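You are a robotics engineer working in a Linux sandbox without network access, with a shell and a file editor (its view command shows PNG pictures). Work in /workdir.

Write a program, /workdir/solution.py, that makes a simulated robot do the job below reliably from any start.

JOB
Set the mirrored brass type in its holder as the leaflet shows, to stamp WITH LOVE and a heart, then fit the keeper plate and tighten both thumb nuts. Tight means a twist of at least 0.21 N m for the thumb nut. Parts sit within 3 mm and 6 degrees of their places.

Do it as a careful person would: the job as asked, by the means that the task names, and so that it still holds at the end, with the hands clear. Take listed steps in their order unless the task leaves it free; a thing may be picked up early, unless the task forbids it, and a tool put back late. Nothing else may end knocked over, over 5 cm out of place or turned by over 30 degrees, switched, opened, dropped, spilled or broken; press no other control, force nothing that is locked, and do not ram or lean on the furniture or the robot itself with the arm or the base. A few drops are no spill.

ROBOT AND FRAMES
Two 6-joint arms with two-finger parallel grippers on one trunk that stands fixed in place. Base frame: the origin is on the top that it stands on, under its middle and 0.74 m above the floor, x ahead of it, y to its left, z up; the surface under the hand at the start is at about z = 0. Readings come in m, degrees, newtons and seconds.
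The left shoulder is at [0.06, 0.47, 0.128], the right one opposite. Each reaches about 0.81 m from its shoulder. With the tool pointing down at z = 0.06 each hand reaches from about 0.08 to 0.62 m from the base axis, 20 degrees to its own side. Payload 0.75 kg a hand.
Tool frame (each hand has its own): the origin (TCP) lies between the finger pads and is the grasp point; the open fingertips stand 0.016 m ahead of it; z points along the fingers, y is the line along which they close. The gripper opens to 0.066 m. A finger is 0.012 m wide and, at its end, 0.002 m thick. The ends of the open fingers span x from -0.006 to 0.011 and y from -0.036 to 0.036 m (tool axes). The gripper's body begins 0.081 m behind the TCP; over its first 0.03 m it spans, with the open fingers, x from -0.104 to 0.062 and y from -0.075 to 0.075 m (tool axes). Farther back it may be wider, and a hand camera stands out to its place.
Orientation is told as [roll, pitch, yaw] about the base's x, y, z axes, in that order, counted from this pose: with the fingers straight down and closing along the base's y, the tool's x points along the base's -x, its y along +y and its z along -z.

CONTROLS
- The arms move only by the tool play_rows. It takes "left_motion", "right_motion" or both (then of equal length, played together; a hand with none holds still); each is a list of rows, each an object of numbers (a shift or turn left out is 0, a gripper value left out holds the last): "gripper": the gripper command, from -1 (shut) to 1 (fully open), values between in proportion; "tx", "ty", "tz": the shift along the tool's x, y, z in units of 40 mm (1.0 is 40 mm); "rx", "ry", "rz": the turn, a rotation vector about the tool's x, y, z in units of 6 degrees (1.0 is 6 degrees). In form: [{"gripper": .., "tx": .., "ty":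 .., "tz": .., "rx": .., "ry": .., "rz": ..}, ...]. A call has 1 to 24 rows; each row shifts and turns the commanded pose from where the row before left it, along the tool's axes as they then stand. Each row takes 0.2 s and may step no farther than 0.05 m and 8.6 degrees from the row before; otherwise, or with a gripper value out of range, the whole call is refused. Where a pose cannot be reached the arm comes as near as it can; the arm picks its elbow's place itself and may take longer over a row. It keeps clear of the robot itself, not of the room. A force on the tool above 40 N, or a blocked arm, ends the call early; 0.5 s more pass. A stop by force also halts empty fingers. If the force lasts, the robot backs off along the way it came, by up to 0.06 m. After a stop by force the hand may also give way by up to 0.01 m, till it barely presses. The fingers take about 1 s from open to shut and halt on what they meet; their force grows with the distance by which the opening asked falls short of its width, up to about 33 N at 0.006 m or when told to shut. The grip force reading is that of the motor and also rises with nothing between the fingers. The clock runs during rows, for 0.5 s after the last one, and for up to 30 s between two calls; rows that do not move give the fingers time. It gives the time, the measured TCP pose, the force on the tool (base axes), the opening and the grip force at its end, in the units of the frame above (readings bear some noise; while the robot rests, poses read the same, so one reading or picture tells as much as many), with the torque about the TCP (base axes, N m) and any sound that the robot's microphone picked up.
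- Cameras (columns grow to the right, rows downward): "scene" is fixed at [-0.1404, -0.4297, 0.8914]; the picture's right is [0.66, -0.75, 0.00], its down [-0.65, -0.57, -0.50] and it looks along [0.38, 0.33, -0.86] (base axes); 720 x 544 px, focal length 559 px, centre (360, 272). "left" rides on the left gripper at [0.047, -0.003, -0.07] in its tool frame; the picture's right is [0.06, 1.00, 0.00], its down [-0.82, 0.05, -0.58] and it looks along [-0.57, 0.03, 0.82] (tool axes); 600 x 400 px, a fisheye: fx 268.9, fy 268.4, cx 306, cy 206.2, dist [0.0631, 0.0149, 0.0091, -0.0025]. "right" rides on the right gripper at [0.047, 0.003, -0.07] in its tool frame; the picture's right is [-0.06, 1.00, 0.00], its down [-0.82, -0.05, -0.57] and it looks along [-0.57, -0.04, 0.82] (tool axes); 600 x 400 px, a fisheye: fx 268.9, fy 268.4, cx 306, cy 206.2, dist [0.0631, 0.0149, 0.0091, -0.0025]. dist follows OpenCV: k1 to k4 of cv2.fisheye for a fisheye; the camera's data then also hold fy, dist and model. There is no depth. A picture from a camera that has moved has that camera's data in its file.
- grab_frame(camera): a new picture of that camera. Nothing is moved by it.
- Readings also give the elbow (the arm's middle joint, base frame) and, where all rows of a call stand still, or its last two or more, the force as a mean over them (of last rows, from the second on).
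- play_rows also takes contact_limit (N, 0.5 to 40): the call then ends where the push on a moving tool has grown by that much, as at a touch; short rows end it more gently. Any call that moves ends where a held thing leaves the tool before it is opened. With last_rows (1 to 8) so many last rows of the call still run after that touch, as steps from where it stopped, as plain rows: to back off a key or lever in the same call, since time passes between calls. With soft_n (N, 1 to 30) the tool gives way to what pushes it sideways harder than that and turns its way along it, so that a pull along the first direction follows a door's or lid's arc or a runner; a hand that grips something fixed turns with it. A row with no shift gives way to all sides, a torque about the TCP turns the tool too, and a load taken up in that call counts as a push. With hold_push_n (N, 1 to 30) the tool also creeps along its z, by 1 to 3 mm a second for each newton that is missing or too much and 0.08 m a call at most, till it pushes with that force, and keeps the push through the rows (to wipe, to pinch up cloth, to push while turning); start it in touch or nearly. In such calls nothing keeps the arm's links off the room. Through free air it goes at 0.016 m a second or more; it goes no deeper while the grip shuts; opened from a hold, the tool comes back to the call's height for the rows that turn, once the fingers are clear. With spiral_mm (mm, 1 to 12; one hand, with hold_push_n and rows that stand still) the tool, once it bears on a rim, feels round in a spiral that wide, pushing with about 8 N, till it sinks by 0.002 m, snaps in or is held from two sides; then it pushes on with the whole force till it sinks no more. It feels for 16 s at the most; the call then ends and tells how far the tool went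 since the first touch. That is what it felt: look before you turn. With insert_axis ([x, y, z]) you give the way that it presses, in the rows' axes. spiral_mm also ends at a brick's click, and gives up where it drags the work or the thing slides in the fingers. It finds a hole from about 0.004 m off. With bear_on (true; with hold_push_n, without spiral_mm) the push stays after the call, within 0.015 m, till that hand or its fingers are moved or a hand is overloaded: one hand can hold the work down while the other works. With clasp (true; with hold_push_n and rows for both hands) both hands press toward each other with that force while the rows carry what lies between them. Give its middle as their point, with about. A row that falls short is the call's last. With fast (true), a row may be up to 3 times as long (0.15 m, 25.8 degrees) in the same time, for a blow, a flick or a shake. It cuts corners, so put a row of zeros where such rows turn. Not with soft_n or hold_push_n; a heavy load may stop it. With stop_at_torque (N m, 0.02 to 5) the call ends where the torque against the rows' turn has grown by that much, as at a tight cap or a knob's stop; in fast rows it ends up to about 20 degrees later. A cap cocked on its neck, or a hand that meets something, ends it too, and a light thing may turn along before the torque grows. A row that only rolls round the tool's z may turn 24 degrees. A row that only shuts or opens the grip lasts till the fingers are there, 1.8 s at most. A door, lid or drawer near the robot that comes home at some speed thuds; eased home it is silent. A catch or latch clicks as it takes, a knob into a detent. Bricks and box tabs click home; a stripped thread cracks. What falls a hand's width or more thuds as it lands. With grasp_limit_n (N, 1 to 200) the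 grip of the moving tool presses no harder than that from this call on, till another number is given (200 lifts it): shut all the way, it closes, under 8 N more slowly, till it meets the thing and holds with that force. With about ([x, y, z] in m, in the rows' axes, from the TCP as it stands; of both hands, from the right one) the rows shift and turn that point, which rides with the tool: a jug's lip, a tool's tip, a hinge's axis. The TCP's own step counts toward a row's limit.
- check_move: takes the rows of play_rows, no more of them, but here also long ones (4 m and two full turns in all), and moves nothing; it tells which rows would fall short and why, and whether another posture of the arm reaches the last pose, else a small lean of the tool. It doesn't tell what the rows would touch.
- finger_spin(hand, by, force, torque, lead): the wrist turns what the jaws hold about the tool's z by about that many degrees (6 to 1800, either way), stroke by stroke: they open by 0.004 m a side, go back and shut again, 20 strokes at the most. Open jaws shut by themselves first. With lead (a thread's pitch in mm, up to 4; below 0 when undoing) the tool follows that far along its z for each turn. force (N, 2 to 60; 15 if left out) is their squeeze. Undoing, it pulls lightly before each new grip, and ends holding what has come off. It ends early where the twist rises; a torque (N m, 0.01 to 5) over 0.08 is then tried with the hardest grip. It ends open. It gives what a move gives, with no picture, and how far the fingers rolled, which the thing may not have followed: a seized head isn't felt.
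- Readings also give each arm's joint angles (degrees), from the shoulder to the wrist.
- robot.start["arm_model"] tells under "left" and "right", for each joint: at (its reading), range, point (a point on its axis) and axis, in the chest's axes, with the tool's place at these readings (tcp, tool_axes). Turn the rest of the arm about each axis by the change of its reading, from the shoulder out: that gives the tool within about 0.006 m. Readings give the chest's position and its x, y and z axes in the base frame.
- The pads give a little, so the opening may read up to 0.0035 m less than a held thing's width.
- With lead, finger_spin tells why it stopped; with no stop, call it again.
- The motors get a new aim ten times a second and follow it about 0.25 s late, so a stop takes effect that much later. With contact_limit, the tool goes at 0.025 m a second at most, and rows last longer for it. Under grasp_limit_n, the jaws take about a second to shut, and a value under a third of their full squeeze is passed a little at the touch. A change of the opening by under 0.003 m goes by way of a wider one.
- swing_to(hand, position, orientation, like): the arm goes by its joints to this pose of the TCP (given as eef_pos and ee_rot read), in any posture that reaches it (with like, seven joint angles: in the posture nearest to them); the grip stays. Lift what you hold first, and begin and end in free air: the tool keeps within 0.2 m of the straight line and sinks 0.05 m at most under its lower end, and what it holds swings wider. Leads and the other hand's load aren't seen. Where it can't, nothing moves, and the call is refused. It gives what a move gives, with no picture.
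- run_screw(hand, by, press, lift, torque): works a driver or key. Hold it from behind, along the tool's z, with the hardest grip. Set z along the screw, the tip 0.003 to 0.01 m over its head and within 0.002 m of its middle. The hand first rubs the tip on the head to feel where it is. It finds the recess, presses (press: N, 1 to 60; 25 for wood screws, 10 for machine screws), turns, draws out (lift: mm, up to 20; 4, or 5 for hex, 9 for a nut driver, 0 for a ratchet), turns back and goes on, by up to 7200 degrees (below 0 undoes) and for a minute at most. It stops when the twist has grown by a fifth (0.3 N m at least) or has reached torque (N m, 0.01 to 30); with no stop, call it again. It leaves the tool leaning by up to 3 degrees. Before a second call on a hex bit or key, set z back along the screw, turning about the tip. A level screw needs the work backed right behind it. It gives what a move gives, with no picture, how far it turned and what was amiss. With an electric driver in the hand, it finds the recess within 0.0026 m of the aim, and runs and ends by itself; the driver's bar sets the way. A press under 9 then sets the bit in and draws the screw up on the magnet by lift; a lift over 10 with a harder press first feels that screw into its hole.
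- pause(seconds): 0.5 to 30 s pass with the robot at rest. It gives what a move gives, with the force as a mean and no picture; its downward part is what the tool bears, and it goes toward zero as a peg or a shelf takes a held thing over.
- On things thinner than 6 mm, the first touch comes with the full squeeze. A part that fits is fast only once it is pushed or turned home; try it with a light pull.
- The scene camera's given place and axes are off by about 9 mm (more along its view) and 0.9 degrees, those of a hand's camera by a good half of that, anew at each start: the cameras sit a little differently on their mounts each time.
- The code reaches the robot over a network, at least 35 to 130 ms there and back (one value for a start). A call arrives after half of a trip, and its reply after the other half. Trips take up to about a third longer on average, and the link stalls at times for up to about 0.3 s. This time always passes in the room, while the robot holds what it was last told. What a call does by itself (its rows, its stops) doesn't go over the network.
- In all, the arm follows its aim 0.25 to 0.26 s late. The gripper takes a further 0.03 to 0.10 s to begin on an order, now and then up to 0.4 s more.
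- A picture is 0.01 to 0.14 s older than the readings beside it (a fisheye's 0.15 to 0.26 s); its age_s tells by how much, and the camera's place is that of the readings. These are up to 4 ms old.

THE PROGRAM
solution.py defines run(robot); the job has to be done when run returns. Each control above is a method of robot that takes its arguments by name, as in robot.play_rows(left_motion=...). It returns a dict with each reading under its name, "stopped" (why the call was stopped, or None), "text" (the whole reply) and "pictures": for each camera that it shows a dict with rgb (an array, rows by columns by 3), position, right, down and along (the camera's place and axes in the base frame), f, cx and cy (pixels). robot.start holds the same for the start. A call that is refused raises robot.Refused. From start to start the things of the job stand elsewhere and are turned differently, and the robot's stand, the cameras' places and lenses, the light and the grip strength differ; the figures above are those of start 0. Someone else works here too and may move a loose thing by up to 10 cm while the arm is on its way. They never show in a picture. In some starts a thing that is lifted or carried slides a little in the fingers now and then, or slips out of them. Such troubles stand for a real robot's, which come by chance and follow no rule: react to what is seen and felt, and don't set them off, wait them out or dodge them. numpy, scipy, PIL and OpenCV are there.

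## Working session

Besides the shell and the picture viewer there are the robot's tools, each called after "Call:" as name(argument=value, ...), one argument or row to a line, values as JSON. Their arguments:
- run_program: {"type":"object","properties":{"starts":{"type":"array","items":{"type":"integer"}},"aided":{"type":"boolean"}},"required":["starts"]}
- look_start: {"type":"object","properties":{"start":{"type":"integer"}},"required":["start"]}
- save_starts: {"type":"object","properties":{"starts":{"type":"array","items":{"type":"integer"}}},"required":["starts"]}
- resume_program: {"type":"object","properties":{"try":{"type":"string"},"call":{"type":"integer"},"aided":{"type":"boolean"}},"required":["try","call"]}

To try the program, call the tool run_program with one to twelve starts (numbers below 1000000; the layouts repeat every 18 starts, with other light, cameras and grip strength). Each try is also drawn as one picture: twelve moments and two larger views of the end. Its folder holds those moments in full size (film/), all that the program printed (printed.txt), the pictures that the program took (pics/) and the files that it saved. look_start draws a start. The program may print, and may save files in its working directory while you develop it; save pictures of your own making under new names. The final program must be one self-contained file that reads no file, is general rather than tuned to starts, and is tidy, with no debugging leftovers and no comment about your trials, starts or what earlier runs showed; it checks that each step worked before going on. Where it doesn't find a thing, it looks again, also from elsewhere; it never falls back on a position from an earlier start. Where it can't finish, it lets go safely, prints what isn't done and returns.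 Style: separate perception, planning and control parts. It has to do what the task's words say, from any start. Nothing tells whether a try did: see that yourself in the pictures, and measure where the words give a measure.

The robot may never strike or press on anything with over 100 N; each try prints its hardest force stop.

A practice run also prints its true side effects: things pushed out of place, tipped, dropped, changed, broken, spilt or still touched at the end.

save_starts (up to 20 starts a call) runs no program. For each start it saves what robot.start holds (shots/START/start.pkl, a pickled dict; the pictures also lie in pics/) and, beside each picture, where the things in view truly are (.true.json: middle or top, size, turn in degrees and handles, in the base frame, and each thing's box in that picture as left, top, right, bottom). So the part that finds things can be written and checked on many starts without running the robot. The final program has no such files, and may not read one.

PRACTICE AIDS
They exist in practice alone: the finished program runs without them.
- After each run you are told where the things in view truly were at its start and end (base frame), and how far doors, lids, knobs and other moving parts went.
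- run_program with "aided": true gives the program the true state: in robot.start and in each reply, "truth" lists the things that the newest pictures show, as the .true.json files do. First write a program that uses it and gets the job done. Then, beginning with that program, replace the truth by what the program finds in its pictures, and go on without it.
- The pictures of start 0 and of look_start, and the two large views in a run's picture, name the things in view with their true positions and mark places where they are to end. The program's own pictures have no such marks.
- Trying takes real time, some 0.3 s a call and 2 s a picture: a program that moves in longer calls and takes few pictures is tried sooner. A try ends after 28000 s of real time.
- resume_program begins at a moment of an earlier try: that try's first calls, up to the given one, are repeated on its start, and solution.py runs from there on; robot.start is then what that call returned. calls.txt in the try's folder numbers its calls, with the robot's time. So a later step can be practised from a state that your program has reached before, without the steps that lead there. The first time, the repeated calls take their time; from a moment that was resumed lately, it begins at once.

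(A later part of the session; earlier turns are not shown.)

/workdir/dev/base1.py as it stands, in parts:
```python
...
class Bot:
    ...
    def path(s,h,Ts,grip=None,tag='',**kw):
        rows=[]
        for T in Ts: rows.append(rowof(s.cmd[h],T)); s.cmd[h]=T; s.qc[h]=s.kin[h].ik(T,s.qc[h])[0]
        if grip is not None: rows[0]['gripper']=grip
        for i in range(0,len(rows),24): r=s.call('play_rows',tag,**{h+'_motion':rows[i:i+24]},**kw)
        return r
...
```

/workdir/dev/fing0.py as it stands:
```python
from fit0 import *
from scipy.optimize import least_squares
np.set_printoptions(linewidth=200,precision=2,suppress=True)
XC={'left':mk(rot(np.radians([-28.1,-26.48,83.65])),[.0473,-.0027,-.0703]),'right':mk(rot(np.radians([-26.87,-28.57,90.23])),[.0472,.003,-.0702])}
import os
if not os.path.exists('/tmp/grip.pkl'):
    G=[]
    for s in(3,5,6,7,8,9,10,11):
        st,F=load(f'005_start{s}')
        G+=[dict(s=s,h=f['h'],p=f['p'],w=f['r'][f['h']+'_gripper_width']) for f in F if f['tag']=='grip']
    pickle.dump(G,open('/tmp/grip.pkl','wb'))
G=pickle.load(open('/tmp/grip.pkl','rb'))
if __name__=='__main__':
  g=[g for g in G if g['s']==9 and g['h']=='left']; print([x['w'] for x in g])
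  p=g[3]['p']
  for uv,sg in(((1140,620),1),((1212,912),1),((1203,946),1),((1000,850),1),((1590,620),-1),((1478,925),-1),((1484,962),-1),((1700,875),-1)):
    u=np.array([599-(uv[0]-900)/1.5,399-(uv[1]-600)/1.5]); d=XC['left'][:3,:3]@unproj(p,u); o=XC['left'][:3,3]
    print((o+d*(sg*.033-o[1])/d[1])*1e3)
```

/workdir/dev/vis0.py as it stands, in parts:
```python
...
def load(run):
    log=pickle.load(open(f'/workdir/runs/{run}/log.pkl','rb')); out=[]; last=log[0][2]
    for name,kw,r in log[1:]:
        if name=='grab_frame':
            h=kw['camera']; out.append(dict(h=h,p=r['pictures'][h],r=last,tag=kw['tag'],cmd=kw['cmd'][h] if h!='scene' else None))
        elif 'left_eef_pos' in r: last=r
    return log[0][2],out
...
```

View /tmp/a.png

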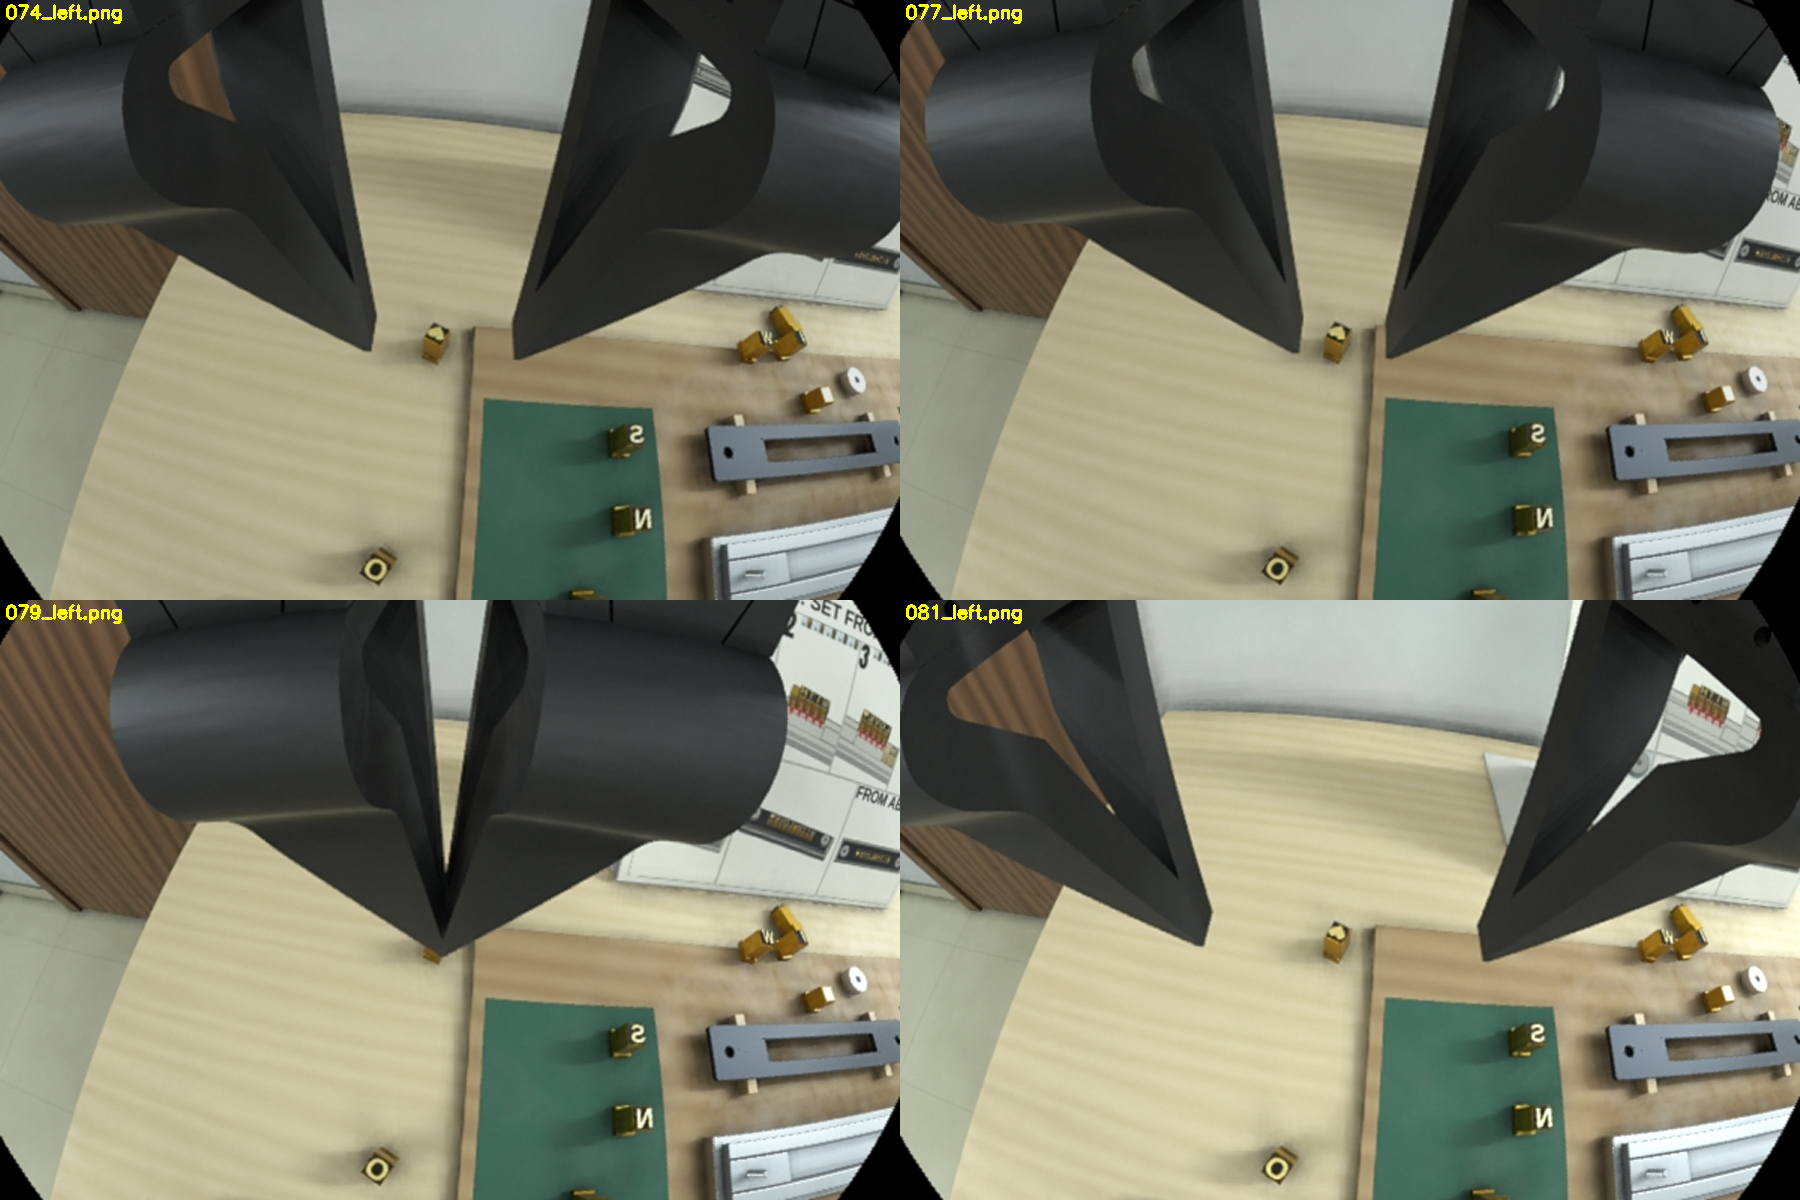

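```bash
cd /workdir/dev; cat >> fit0.py <<'E'
def jac(fun,k,e=1e-6):
    r=fun(np.zeros(k)); return r,np.stack([(fun(np.eye(k)[j]*e)-r)/e for j in range(k)],1)
E
time python3 fing1.py
```

```text
4 54
30 [-18.26  -0.72  16.64   4.64   0.3    9.42   2.21  17.1   28.94   0.  ] 2664 0.8445577315649608
15 [-19.68  -0.25  13.55   5.37   0.07   9.95  -0.64  18.37   7.28   0.  ] 2460 0.30356367567500436
6 [-20.22  -0.05  10.62   5.56  -0.03  10.01   0.48  17.92  13.39   0.  ] 2413 0.18189786078539694
3 [-20.36  -0.     6.69   5.62  -0.05   9.85   1.62  17.2   16.86   0.  ] 2644 0.14458945583655425
3 [-20.39  -0.01   9.89   5.63  -0.05   9.8    1.87  17.03  17.52   0.  ] 2663 0.139475645395604
(3, 'left') [1.11 4.38 3.13] [ 0.48 -0.09 -0.06]
(3, 'right') [-1.71 -2.64 -3.83] [ 0.52 -0.04 -0.26]
(5, 'left') [-6.7  -2.01  4.15] [-0.57  0.01  0.31]
(5, 'right') [ 1.35 -0.08  6.68] [ 0.34 -0.07  0.29]
(6, 'left') [-8.35  0.83  3.56] [ 0.2   0.3  -0.49]
(6, 'right') [-1.28 -3.49  7.18] [ 0.19 -0.13  0.03]
(7, 'left') [ 3.41 -5.83 -5.46] [-0.46  0.01 -0.41]
(7, 'right') [3.8  5.14 6.5 ] [-0.13  0.2   0.08]
(8, 'left') [-6.71  1.32  9.6 ] [-0.22  0.19 -0.02]
(8, 'right') [ 0.65 -4.21  0.46] [-0.19  0.32  0.26]
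(9, 'left') [2.85 1.02 2.9 ] [ 0.16 -0.05  0.1 ]
(9, 'right') [ 1.36 -0.29 -1.58] [-0.28 -0.07  0.21]
(10, 'left') [-1.61  0.3   2.94] [ 0.27  0.09 -0.55]
(10, 'right') [ 0.31 -0.67 -0.65] [ 0.22 -0.39 -0.38]
(11, 'left') [ 7.23 -0.95 -6.49] [-0.28 -0.02 -0.5 ]
(11, 'right') [4.39 3.32 1.53] [ 0.16 -0.05 -0.03]
real	0m7.796s
user	0m7.786s
sys	0m0.204s
```

```bash
cd /workdir/dev
python3 - <<'E'
from base1 import *
np.set_printoptions(linewidth=200,precision=4,suppress=True)
for s in (0,7):
    st=pickle.load(open(f'/workdir/shots/{s}/start.pkl','rb'))
    print(st['chest position'],st['chest axes'])
    for h in('left','right'):
        m=st['arm_model'][h]
        if s==0 or h=='left':
            for k,v in m.items(): print(h,k,v)
        print(st[h+'_eef_pos'],st[h+'_ee_rot'],st[h+'_joint angles'])
print([k for k in st])
E
cat /workdir/runs/004_start0/solution.py | sed -n '/def run/,$p'
```

```text
[0.0001, 0.0, 0.1281] [[1.0, 0.0, 0.0], [0.0, 1.0, 0.0], [0.0, 0.0, 1.0]]
left at [55.2, 34.61, 0.0, 40.12, 0.03, 106.66, 54.71]
left range [[-175.0, 175.0], [-104.0, 70.0], [0.0, 0.0], [2.0, 178.0], [-175.0, 175.0], [-105.0, 126.0], [-175.0, 175.0]]
left point [[0.06, 0.47, -0.048], [0.06, 0.47, 0.0], [0.06, 0.47, 0.0], [0.1852, 0.2898, 0.2131], [0.2953, 0.1314, 0.2658], [0.3504, 0.0522, 0.2921], [0.3489, 0.0542, 0.1874]]
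left axis [[0.0, 0.0, -1.0], [0.8211, 0.5707, 0.0], [0.0, 0.0, 0.0], [0.8211, 0.5707, 0.0], [-0.5506, 0.7922, -0.2634], [0.8212, 0.5706, -0.0005], [0.0143, -0.0196, 0.9997]]
left slides [False, False, False, False, False, False, False]
left tcp [0.3476, 0.0561, 0.0925]
left tool_axes [[-0.9999, 0.0078, 0.0137], [0.0081, 0.9998, 0.0195], [-0.0135, 0.0196, -0.9997]]
[0.3475, 0.056, 0.2203] [1.1, 0.8, -0.4] [55.2, 34.6, 0.0, 40.1, 0.0, 106.7, 54.7]
right at [25.87, -5.69, 0.0, 97.49, -0.02, 89.39, 25.66]
right range [[-175.0, 175.0], [-104.0, 70.0], [0.0, 0.0], [2.0, 178.0], [-175.0, 175.0], [-105.0, 126.0], [-175.0, 175.0]]
right point [[0.06, -0.47, -0.048], [0.06, -0.47, 0.0], [0.06, -0.47, 0.0], [0.0866, -0.4571, 0.3045], [0.2664, -0.3699, 0.2982], [0.3564, -0.3263, 0.295], [0.3544, -0.3273, 0.1903]]
right axis [[0.0, 0.0, 1.0], [-0.4363, 0.8998, 0.0], [0.0, 0.0, 0.0], [-0.4363, 0.8998, 0.0], [0.8993, 0.4361, -0.0315], [-0.4364, 0.8998, -0.0003], [-0.0186, -0.0094, -0.9998]]
right slides [False, False, False, False, False, False, False]
right tcp [0.3527, -0.3281, 0.0953]
right tool_axes [[-0.9998, -0.0029, 0.0179], [-0.003, 1.0, -0.0093], [-0.0178, -0.0094, -0.9998]]
[0.3528, -0.328, 0.2234] [-0.5, 1.0, 0.2] [25.9, -5.7, 0.0, 97.5, 0.0, 89.4, 25.7]
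[0.0, -0.0, 0.128] [[1.0, 0.0, 0.0], [0.0, 1.0, 0.0], [0.0, 0.0, 1.0]]
left at [64.25, 45.52, 0.0, 20.29, 0.08, 115.64, 63.77]
left range [[-175.0, 175.0], [-104.0, 70.0], [0.0, 0.0], [2.0, 178.0], [-175.0, 175.0], [-105.0, 126.0], [-175.0, 175.0]]
left point [[0.06, 0.47, -0.048], [0.06, 0.47, 0.0], [0.06, 0.47, 0.0], [0.1711, 0.2396, 0.1677], [0.2504, 0.0753, 0.2497], [0.29, -0.0068, 0.2907], [0.2888, -0.0045, 0.186]]
left axis [[0.0, 0.0, -1.0], [0.9007, 0.4345, 0.0], [0.0, 0.0, 0.0], [0.9007, 0.4345, 0.0], [-0.3963, 0.8216, -0.4098], [0.9009, 0.434, -0.0012], [0.012, -0.0222, 0.9997]]
left slides [False, False, False, False, False, False, False]
left tcp [0.2877, -0.0024, 0.091]
left tool_axes [[-0.9999, 0.0079, 0.0114], [0.0082, 0.9997, 0.0221], [-0.0112, 0.0222, -0.9997]]
[0.2876, -0.0025, 0.2191] [1.3, 0.7, -0.5] [64.2, 45.5, 0.0, 20.3, 0.1, 115.6, 63.8]
[0.3028, -0.2891, 0.3457] [-0.6, 0.8, 0.2] [36.7, -5.9, 0.0, 73.8, 0.0, 113.2, 36.5]
['stopped', 'text', 't', 'left_eef_pos', 'left_ee_rot', 'left_contact_force', 'left_ft_torque', 'left_gripper_width', 'left_gripper_force', 'left_joint angles', 'left_elbow', 'right_eef_pos', 'right_ee_rot', 'right_contact_force', 'right_ft_torque', 'right_gripper_width', 'right_gripper_force', 'right_joint angles', 'right_elbow', 'chest position', 'chest axes', 'pictures', 'arm_model']
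def run(robot):
    T0=time.time(); print('wall',T0)
    st={'r':robot.start}
    log=[]
    h='left'
    def play(rows,tag,**kw):
        t0=time.time()
        r=robot.play_rows(**{h+'_motion':rows},**kw); st['r']=r
        log.append((tag,rows,{k:v for k,v in r.items() if k not in('text','truth')}))
        print(tag,brief(r,h),round(time.time()-t0,2)); return r
    def go(p,rpy):
        r=st['r']
        return play(rows_to(np.array(r[h+'_eef_pos']),rpy2R(r[h+'_ee_rot']),np.array(p),rpy2R(rpy)),'go')
    log.append(('start',[],{k:v for k,v in robot.start.items() if k not in('text','truth','pictures')}))
    go([0.25,0.05,0.12],[0,0,0])
    for i in range(3): play([{}],'zero')
    for ax in ['tz','ty','tx']:
        for s,n in [(1,6),(-1,12),(1,6)]:
            for i in range(n): play([{ax:s*0.05}],f'{ax}{s:+d}')
    for s,n in [(1,4),(-1,8),(1,4)]:
        for i in range(n): play([{'rz':s*0.1}],f'rz{s:+d}')
    pickle.dump(log,open('log.pkl','wb'))
    print('wall',time.time(),time.time()-T0)
```

```bash
mkdir -p /workdir/src; cd /workdir/src; cat > a_geometry.py <<'E'
"""Set mirrored brass type in its holder, fit the keeper plate and tighten both thumb nuts.

The file has five parts: geometry, the models of the things, perception, planning and control;
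the job itself follows at the end. Lengths are in metres, angles in radians, poses are 4x4
matrices. The world frame has the table top at z = 0 and lies close to the robot's base frame.
"""
import itertools
import math

import cv2
import numpy as np

MM = 1e-3
DEG = math.pi / 180
UP = np.array([0.0, 0.0, 1.0])


# ======================================================================================
# Geometry
# ======================================================================================

def rot_x(angle):
    c, s = math.cos(angle), math.sin(angle)
    return np.array([[1, 0, 0], [0, c, -s], [0, s, c]])


def rot_y(angle):
    c, s = math.cos(angle), math.sin(angle)
    return np.array([[c, 0, s], [0, 1, 0], [-s, 0, c]])


def rot_z(angle):
    c, s = math.cos(angle), math.sin(angle)
    return np.array([[c, -s, 0], [s, c, 0], [0, 0, 1]])


def rotation(vector):
    return cv2.Rodrigues(np.asarray(vector, float))[0]


def rotation_vector(matrix):
    return cv2.Rodrigues(np.ascontiguousarray(matrix[:3, :3]))[0].ravel()


def pose(matrix=None, place=(0, 0, 0)):
    result = np.eye(4)
    if matrix is not None:
        result[:3, :3] = matrix
    result[:3, 3] = place
    return result


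def shift(x, y, z):
    return pose(None, (x, y, z))


def inverse(frame):
    return pose(frame[:3, :3].T, -frame[:3, :3].T @ frame[:3, 3])


def apply(frame, points):
    return np.asarray(points) @ frame[:3, :3].T + frame[:3, 3]


def step_pose(step):
    """The pose that a small step (shift, rotation vector) stands for."""
    return pose(rotation(step[3:6]), step[:3])


def step_between(first, second):
    """The step, in the axes of the first pose, that leads to the second."""
    change = inverse(first) @ second
    return np.concatenate([change[:3, 3], rotation_vector(change)])


def blend(first, second, share):
    return first @ step_pose(step_between(first, second) * share)


def adjoint(frame):
    """Matrix that carries a small step from the axes of a frame to those of its parent."""
    matrix, (x, y, z) = frame[:3, :3], frame[:3, 3]
    result = np.zeros((6, 6))
    result[:3, :3] = result[3:, 3:] = matrix
    result[:3, 3:] = np.array([[0, -z, y], [z, 0, -x], [-y, x, 0]]) @ matrix
    return result


def cross(a, b):
    return a[..., [1, 2, 0]] * b[..., [2, 0, 1]] - a[..., [2, 0, 1]] * b[..., [1, 2, 0]]


def length(vectors):
    return np.sqrt((np.asarray(vectors) ** 2).sum(-1))


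def unit(vectors):
    return vectors / (length(vectors)[..., None] + 1e-12)


def wrap(angle):
    return (angle + math.pi) % (2 * math.pi) - math.pi


def heading(vector):
    return math.atan2(vector[1], vector[0])


def tilt_of(vector):
    """Angle between a unit vector and the vertical."""
    return math.acos(np.clip(vector[2], -1, 1))


def stiffness(*spreads):
    """Information matrix of independent values with these standard deviations."""
    return np.diag(1 / np.concatenate([np.atleast_1d(s) for s in spreads]) ** 2)


TOOL_DOWN = np.diag([-1.0, 1.0, -1.0])


def tool_pose(place, yaw=0.0, pitch=0.0, roll=0.0):
    """A tool pose from the angles in which the robot tells orientations."""
    return pose(rot_z(yaw) @ rot_y(pitch) @ rot_x(roll) @ TOOL_DOWN, place)


class Linkage:
    """The six-joint arm as its motors see it: waist, shoulder, elbow and a spherical wrist."""

    def __init__(self, start, hand):
        model = start["arm_model"][hand]
        chest = pose(np.array(start["chest axes"]).T, start["chest position"])
        points, tcp = apply(chest, model["point"]), apply(chest, model["tcp"])
        self.shoulder = points[1]
        self.links = length(np.diff([points[1], points[3], points[5], tcp], axis=0))
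        self.limits = np.array(model["range"])[[0, 1, 3, 4, 5, 6]] * DEG
        self.limits[1] += 11.2 * DEG  # the upper arm is cranked by this angle
        self.limits[2] = 14 * DEG, 160 * DEG
        self.limits[4, 0] = 18 * DEG  # keeps the wrist out of its singular posture

    def chain(self, joints):
        """Tool pose, and a point and the direction of each joint's axis."""
        waist = rot_z(joints[0])
        elbow = self.shoulder + self.links[0] * (waist @ rot_y(joints[1]))[:, 2]
        forearm = waist @ rot_y(joints[1] + joints[2]) @ rot_z(joints[3])
        wrist = elbow + self.links[1] * forearm[:, 2]
        tool = forearm @ rot_y(joints[4]) @ rot_z(joints[5])
        points = np.array([self.shoulder, self.shoulder, elbow, wrist, wrist, wrist])
        axes = np.array([UP, waist[:, 1], waist[:, 1], forearm[:, 2], forearm[:, 1], tool[:, 2]])
        return pose(tool, wrist + self.links[2] * tool[:, 2]), points, axes

    def forward(self, joints):
        return self.chain(joints)[0]

    def jacobian(self, joints):
        """Step of the tool, in its own axes, for a turn of each joint."""
        tool, points, axes = self.chain(joints)
        return np.hstack([cross(axes, tool[:3, 3] - points) @ tool[:3, :3], axes @ tool[:3, :3]]).T

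    def solve(self, tool):
        """Joint angles for a tool pose; beyond the reach the arm is given as stretched."""
        upper, fore, hand = self.links
        offset = tool[:3, 3] - hand * tool[:3, 2] - self.shoulder
        waist = heading(offset)
        cosine = (offset @ offset - upper ** 2 - fore ** 2) / (2 * upper * fore)
        elbow = math.acos(min(1.0, max(-1.0, cosine)))
        lift = (math.atan2(math.hypot(offset[0], offset[1]), offset[2])
                - math.atan2(fore * math.sin(elbow), upper + fore * math.cos(elbow)))
        wrist = (rot_z(waist) @ rot_y(lift + elbow)).T @ tool[:3, :3]
        return np.array([waist, lift, elbow, heading(wrist[:, 2]), tilt_of(wrist[:, 2]),
                         math.atan2(wrist[2, 1], -wrist[2, 0])])

    def margin(self, joints):
        """Angle that is left to the nearest joint limit."""
        return float(np.minimum(joints - self.limits[:, 0], self.limits[:, 1] - joints).min())
E
cd /workdir/dev; cat > t1.py <<'E'
import sys,pickle; sys.path.insert(0,'/workdir/src')
from a_geometry import *
np.set_printoptions(linewidth=200,precision=2,suppress=True)
log=pickle.load(open('/workdir/runs/004_start0/log.pkl','rb')); L=Linkage(log[0][2],'left'); print(L.links*1e3)
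def rd(r): a=np.array(r['left_ee_rot'])*DEG; return tool_pose(r['left_eef_pos'],a[2],a[1],a[0])
cmd=rd(log[0][2]); q0=None
for tag,rows,r in log[1:]:
    for w in rows: cmd=cmd@step_pose(np.array([w.get(k,0)*s for k,s in zip(['tx','ty','tz','rx','ry','rz'],[.04]*3+[6*DEG]*3)]))
    q=L.solve(rd(r)); qc=L.solve(cmd); j=np.array(r['left_joint angles'])[[0,1,3,4,5,6]]*[-1,1,1,1,1,-1]+[0,11.24,-11.24,0,0,0]
    if q0 is None: q0=q; p0=rd(r)[:3,3]
    print(tag[:4],(q-q0)/DEG,(qc-q)/DEG,q/DEG-j,(rd(r)[:3,3]-p0)*1e3)
E
python3 t1.py | head -64 | tr -s ' '
```

```text
[305.87 299.98 199.66]
go [0. 0. 0. 0. 0. 0.] [-0.05 -0.82 0.82 -0.11 -0.72 -0.33] [-0.02 -0.03 0.07 0.21 -0.02 -0.04] [0. 0. 0.]
zero [-0.04 -0.1 0.22 0.09 -0.16 -0.16] [-0.01 -0.72 0.6 -0.2 -0.56 -0.17] [-0.06 -0.03 0.09 0.3 -0.08 -0.2 ] [-0.2 0.4 -0.3]
zero [-0.04 -0.13 0.24 0.09 -0.15 -0.16] [-0.02 -0.69 0.58 -0.2 -0.57 -0.17] [-0.05 -0.06 0.11 0.3 -0.07 -0.2 ] [-0.2 0.5 -0.2]
zero [-0.03 -0.16 0.31 0.09 -0.19 -0.15] [-0.03 -0.66 0.51 -0.2 -0.53 -0.18] [-0.04 -0.09 0.08 0.3 -0.11 -0.19] [-0.2 0.7 -0.3]
tz+1 [-0.02 -0.19 0.35 0.06 -0.52 -0.14] [-0.03 -0.54 0.72 -0.17 -0.54 -0.19] [-0.04 -0.12 0.12 0.27 -0.14 -0.18] [ 0.1 -0.2 -0.3]
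tz+1 [-0.01 -0.13 0.67 0.06 -0.9 -0.13] [-0.04 -0.51 0.65 -0.17 -0.5 -0.2 ] [-0.03 0.04 0.04 0.27 -0.02 -0.07] [ 0.1 0. -2.4]
tz+1 [ 0. -0.09 0.98 0.02 -1.34 -0.11] [-0.05 -0.46 0.6 -0.13 -0.41 -0.22] [-0.02 0.08 -0.05 0.23 0.04 -0.05] [ 0.1 -0.1 -4.3]
tz+1 [ 0. -0.16 1.15 0.02 -1.66 -0.11] [-0.06 -0.3 0.67 -0.14 -0.42 -0.22] [-0.01 0.01 0.12 0.24 -0.08 -0.05] [ 0.3 -0.4 -4.6]
tz+1 [ 0.02 -0.18 1.46 -0.02 -2.04 -0.08] [-0.07 -0.18 0.61 -0.09 -0.38 -0.25] [-0. -0.01 0.13 0.19 -0.06 -0.02] [ 0.2 -0.3 -6. ]
tz+1 [-0.05 -0.13 1.58 0.07 -2.25 -0.17] [-0.01 -0.13 0.72 -0.19 -0.51 -0.16] [-0.06 0.04 -0.05 0.29 0.03 -0.11] [ 0.1 -0.5 -7. ]
tz-1 [-0.05 -0.17 1.67 0.07 -2.31 -0.17] [-0.01 -0.2 0.39 -0.19 -0.11 -0.16] [-0.06 0. 0.04 0.29 -0.03 -0.11] [ 0. -0.3 -7.2]
tz-1 [-0.01 -0.22 1.82 0.02 -2.05 -0.12] [-0.04 -0.23 -0. -0.13 -0.04 -0.21] [-0.03 -0.05 0.19 0.23 -0.17 -0.06] [-0.6 1.2 -7.5]
tz-1 [-0.01 -0.17 1.69 0.01 -1.74 -0.12] [-0.04 -0.38 -0.11 -0.12 -0.01 -0.21] [-0.03 -0. 0.06 0.22 -0.06 -0.06] [-0.8 1.6 -7.2]
tz-1 [-0.04 -0.21 1.72 0.04 -1.42 -0.15] [-0.01 -0.43 -0.4 -0.15 0.02 -0.18] [-0.06 -0.04 0.09 0.25 -0.14 -0.09] [-1.4 2.7 -7.1]
tz-1 [-0.06 -0.21 1.67 0.08 -1.05 -0.18] [ 0.01 -0.52 -0.59 -0.19 -0.01 -0.15] [-0.08 -0.04 0.04 0.29 -0.07 -0.12] [-1.9 3.6 -6.8]
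tz-1 [-0.04 -0.21 1.4 0.08 -0.78 -0.16] [-0.01 -0.6 -0.58 -0.19 0.06 -0.17] [-0.06 -0.04 0.07 0.29 -0.1 -0.1 ] [-1.6 3.4 -5.4]
tz-1 [-0.01 -0.3 1.32 0.03 -0.48 -0.11] [-0.04 -0.61 -0.76 -0.14 0.11 -0.22] [-0.03 -0.03 0.19 0.24 -0.11 -0.05] [-1.8 4. -4.3]
tz-1 [-0.03 -0.22 0.82 0.07 0.02 -0.14] [-0.02 -0.77 -0.52 -0.18 -0.06 -0.19] [-0.05 0.05 -0.01 0.28 0. -0.08] [-1.6 3.5 -2.4]
tz-1 [-0.04 -0.25 0.58 0.07 0.3 -0.15] [-0.01 -0.82 -0.54 -0.18 0.01 -0.18] [-0.06 0.02 0.05 0.28 -0.02 -0.09] [-1.6 3.3 -0.9]
tz-1 [-0.02 -0.26 0.15 0.02 0.65 -0.13] [-0.03 -0.88 -0.38 -0.14 0. -0.2 ] [-0.04 0.01 0.02 0.24 -0.07 -0.07] [-1.3 2.6 1.4]
tz-1 [-0.01 -0.29 0. 0.02 1.05 -0.11] [-0.04 -0.93 -0.5 -0.13 -0.05 -0.22] [-0.03 -0.02 -0.03 0.23 0.03 -0.05] [-1.5 3.3 2.4]
tz-1 [-0.06 -0.52 -0.15 0.07 1.3 -0.17] [ 0.01 -0.78 -0.62 -0.18 0.05 -0.16] [-0.08 -0.05 0.12 0.28 -0.12 -0.11] [-1.8 3.3 5. ]
tz+1 [-0.06 -0.48 -0.25 0.07 1.36 -0.17] [ 0.01 -0.74 -0.25 -0.18 -0.36 -0.16] [-0.08 -0.01 0.02 0.28 0.04 -0.11] [-1.7 3.1 5.2]
tz+1 [-0.01 -0.54 -0.2 -0.01 0.96 -0.11] [-0.04 -0.61 -0.03 -0.1 -0.31 -0.22] [-0.03 -0.07 0.07 0.2 -0.06 -0.05] [-1.1 2.1 5.4]
tz+1 [-0.04 -0.54 -0.21 0.09 0.7 -0.16] [-0.01 -0.53 0.24 -0.2 -0.39 -0.17] [-0.06 -0.07 0.06 0.3 -0.02 -0.1 ] [-0.6 1.3 5.4]
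tz+1 [-0.05 -0.52 -0.26 0.06 0.42 -0.16] [ 0. -0.47 0.56 -0.17 -0.46 -0.17] [-0.07 -0.05 0.01 0.27 -0. -0.1 ] [-0.3 0.1 5.5]
tz+1 [-0.04 -0.55 0.14 0.06 -0.17 -0.16] [-0.01 -0.36 0.43 -0.18 -0.21 -0.17] [-0.06 -0.08 0.11 0.28 -0.09 -0.1 ] [-0.1 -0.1 3.7]
tz+1 [-0.03 -0.54 0.37 0.02 -0.51 -0.14] [-0.02 -0.28 0.45 -0.14 -0.21 -0.19] [-0.05 -0.06 0.04 0.24 -0.13 -0.08] [-0.1 -0.2 2.4]
ty+1 [-0.05 -0.51 0.85 0.06 -0.69 -0.17] [ 0.1 -0.66 0.53 -0.17 -0.23 -0.06] [-0.07 0.06 0.02 0.27 -0.01 -0.11] [-0.8 1.2 -0.2]
ty+1 [-0.04 -0.64 1.47 0.05 -0.96 -0.15] [ 0.19 -0.88 0.47 -0.16 -0.17 0.03] [-0.05 -0.07 0.14 0.26 -0.18 -0.09] [-1.5 3. -2.3]
ty+1 [ 0.03 -1.04 2.01 0.05 -1.11 -0.18] [ 0.23 -0.84 0.47 -0.16 -0.22 0.16] [ 0.01 0.03 -0.02 0.26 -0.03 -0.12] [-1.8 5. -1.9]
ty+1 [ 0.04 -1.6 2.89 0.1 -1.55 -0.19] [ 0.33 -0.64 0.14 -0.21 0.04 0.27] [-0.08 -0.03 0.06 0.31 -0.07 -0.13] [-2.6 7.3 -1.9]
ty+1 [ 0.11 -1.82 3.14 0.1 -1.58 -0.11] [ 0.36 -0.76 0.43 -0.21 -0.13 0.31] [-0.01 -0.05 0.01 0.31 -0. -0.16] [-2.5 8.5 -1.4]
ty+1 [ 0.21 -2.18 3.86 0.1 -1.94 -0.02] [ 0.37 -0.74 0.25 -0.21 0.04 0.32] [-0.01 -0.01 0.03 0.31 -0.06 -0.16] [-2.7 10.7 -2.2]
ty-1 [ 0.29 -2.21 3.9 0.01 -1.91 0.08] [ 0.18 -0.37 -0.33 -0.12 0.2 0.11] [-0.03 -0.04 0.07 0.22 -0.03 -0.06] [-2.5 11.1 -2.2]
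ty-1 [ 0.29 -2.24 3.9 0.01 -1.89 0.09] [ 0.07 0. -0.87 -0.12 0.37 -0. ] [-0.02 -0.07 0.07 0.22 -0.11 -0.05] [-2.5 11.2 -2. ]
ty-1 [ 0.3 -2.24 3.45 0.02 -1.66 0.09] [-0.04 0.36 -0.97 -0.13 0.34 -0.11] [-0.02 -0.07 0.02 0.23 -0.08 -0.05] [-1.9 10. 0.3]
ty-1 [ 0.31 -2.29 3.06 0.07 -1.57 0.09] [-0.15 0.76 -1.12 -0.19 0.45 -0.21] [-0.01 -0.12 0.23 0.29 -0.19 -0.05] [-1. 8.7 2.7]
ty-1 [ 0.29 -1.92 2.41 0.03 -1.38 0.08] [-0.24 0.75 -1.03 -0.14 0.46 -0.31] [-0.03 -0.05 0.08 0.24 -0.1 -0.06] [-0.3 6.5 3.1]
ty-1 [ 0.3 -1.52 1.71 0.03 -1.08 0.1 ] [-0.36 0.7 -0.89 -0.14 0.36 -0.43] [-0.01 -0.05 0.08 0.24 -0.1 -0.04] [0.7 4.6 3.5]
ty-1 [ 0.14 -1.26 1.18 0.03 -0.82 -0.07] [-0.29 0.8 -0.93 -0.14 0.3 -0.36] [ 0.02 -0.09 0.05 0.24 -0.14 -0.11] [0.1 2.7 4.1]
ty-1 [-0.02 -0.73 0.3 0.07 -0.38 -0.24] [-0.24 0.62 -0.61 -0.19 0.07 -0.3 ] [-0.04 -0.06 0.07 0.29 -0. -0.18] [0.1 0. 4.3]
ty-1 [-0.04 -0.47 0.06 0.07 -0.39 -0.26] [-0.31 0.73 -0.94 -0.19 0.29 -0.38] [-0.06 0. 0.03 0.29 -0.01 -0.1 ] [ 0.4 -1.1 3.5]
ty-1 [-0.22 0.04 -0.69 0.07 -0.15 -0.34] [-0.23 0.58 -0.77 -0.19 0.27 -0.39] [-0.04 0.01 0.08 0.29 -0.07 -0.08] [ 0.1 -4. 3.2]
ty-1 [-0.21 0.42 -1.35 0.03 0.04 -0.42] [-0.34 0.57 -0.7 -0.14 0.3 -0.42] [-0.03 -0.01 0.02 0.24 -0.08 -0.06] [ 1. -6.1 3.5]
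ty-1 [-0.44 0.76 -1.99 0.03 0.34 -0.65] [-0.21 0.6 -0.65 -0.14 0.22 -0.28] [-0.06 0.03 -0.02 0.24 -0.08 -0.09] [ 0. -8.5 4. ]
ty+1 [-0.42 0.77 -2.02 0.04 0.14 -0.63] [-0.13 0.22 -0.03 -0.15 0.2 -0.2 ] [-0.04 0.04 0.05 0.25 -0.08 -0.07] [ 0.5 -9.2 4.1]
ty+1 [-0.47 0.74 -1.63 0.13 -0.04 -0.69] [ 0.01 -0.12 0.17 -0.24 0.16 -0.04] [ 0.02 0.01 0.04 0.34 -0.06 -0.13] [ 0. -8.2 2.3]
ty+1 [-0.45 0.69 -1.22 0.02 -0.14 -0.65] [ 0.09 -0.43 0.34 -0.13 0.04 0.02] [ 0.03 -0.04 0.15 0.23 -0.06 -0.09] [-0.8 -6.9 0.6]
ty+1 [-0.47 0.67 -0.44 0.1 -0.49 -0.69] [ 0.21 -0.77 0.12 -0.21 0.19 0.16] [ 0.01 -0.06 0.23 0.31 -0.11 -0.13] [-1.7 -4.7 -3.2]
ty+1 [-0.44 0.38 0.02 0.1 -0.66 -0.67] [ 0.29 -0.84 0.24 -0.21 0.15 0.24] [ 0.04 0.05 -0.01 0.31 -0.08 -0.11] [-2.1 -3.3 -3.2]
ty+1 [-0.44 -0.15 0.69 0.1 -0.8 -0.67] [ 0.39 -0.67 0.13 -0.21 0.08 0.34] [-0.06 -0.08 0.16 0.31 -0.12 -0.11] [-3.1 -1. -2.3]
tx+1 [-0.43 -0.28 0.93 0.1 -0.92 -0.65] [ 0.15 -0.7 0.14 -0.21 0.1 0.1 ] [-0.05 -0.11 0.1 0.41 -0.14 -0.09] [-3.3 -0.3 -2.5]
tx+1 [-0.43 -0.36 1.11 0.1 -1.02 -0.66] [-0.07 -0.78 0.21 -0.21 0.11 -0.13] [-0.05 -0.09 0.08 0.41 -0.14 -0.1 ] [-3.5 0.1 -2.8]
tx+1 [-0.45 -0.48 1.29 0.1 -1.07 -0.68] [-0.28 -0.81 0.28 -0.21 0.08 -0.34] [ 0.03 -0.01 0.06 0.41 0.01 -0.12] [-3.9 0.6 -2.7]
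tx+1 [-0.73 -0.62 1.55 0.09 -1.19 -0.96] [-0.23 -0.83 0.26 -0.21 0.11 -0.28] [-0.05 0.05 0.02 0.41 -0.01 -0.1 ] [-6.3 0.4 -2.9]
tx+1 [-0.88 -0.89 1.9 0.09 -1.27 -1.11] [-0.31 -0.71 0.16 -0.21 0.1 -0.37] [-0. 0.08 -0.03 0.41 0.01 -0.05] [-7.9 1.1 -2.5]
tx+1 [-1.16 -1.1 2.12 0.09 -1.29 -1.38] [-0.27 -0.66 0.17 -0.2 0.03 -0.32] [ 0.02 -0.03 -0.01 0.4 -0.01 -0.12] [-10.3 1.1 -2. ]
tx-1 [-1.15 -1.12 2.15 0.09 -1.3 -1.38] [-0.04 -0.49 -0.1 -0.2 0.13 -0.1 ] [ 0.03 0.05 0.02 0.4 -0.02 -0.12] [-10.3 1.2 -2. ]
tx-1 [-1.15 -1.14 2.17 0.09 -1.29 -1.37] [ 0.18 -0.31 -0.36 -0.2 0.21 0.13] [ 0.03 0.03 0.04 0.4 -0.01 -0.11] [-10.3 1.3 -1.9]
tx-1 [-1.06 -1.25 2.3 0.05 -1.4 -1.28] [ 0.33 -0.05 -0.73 -0.16 0.41 0.27] [ 0.02 -0.08 0.07 0.36 -0.13 -0.02] [-9.9 1.7 -1.7]
tx-1 [-0.8 -1.2 2.09 0.09 -1.15 -1.13] [ 0.29 0.06 -0.77 -0.21 0.24 0.34] [-0.02 -0.03 -0.04 0.41 0.03 -0.17] [-7.8 2.5 -1. ]
tx-1 [-0.65 -1.25 2.11 0.05 -1.21 -0.87] [ 0.38 0.27 -1.04 -0.17 0.4 0.31] [-0.07 0.02 0.08 0.37 -0.03 -0.01] [-6.8 2.8 -0.7]
```

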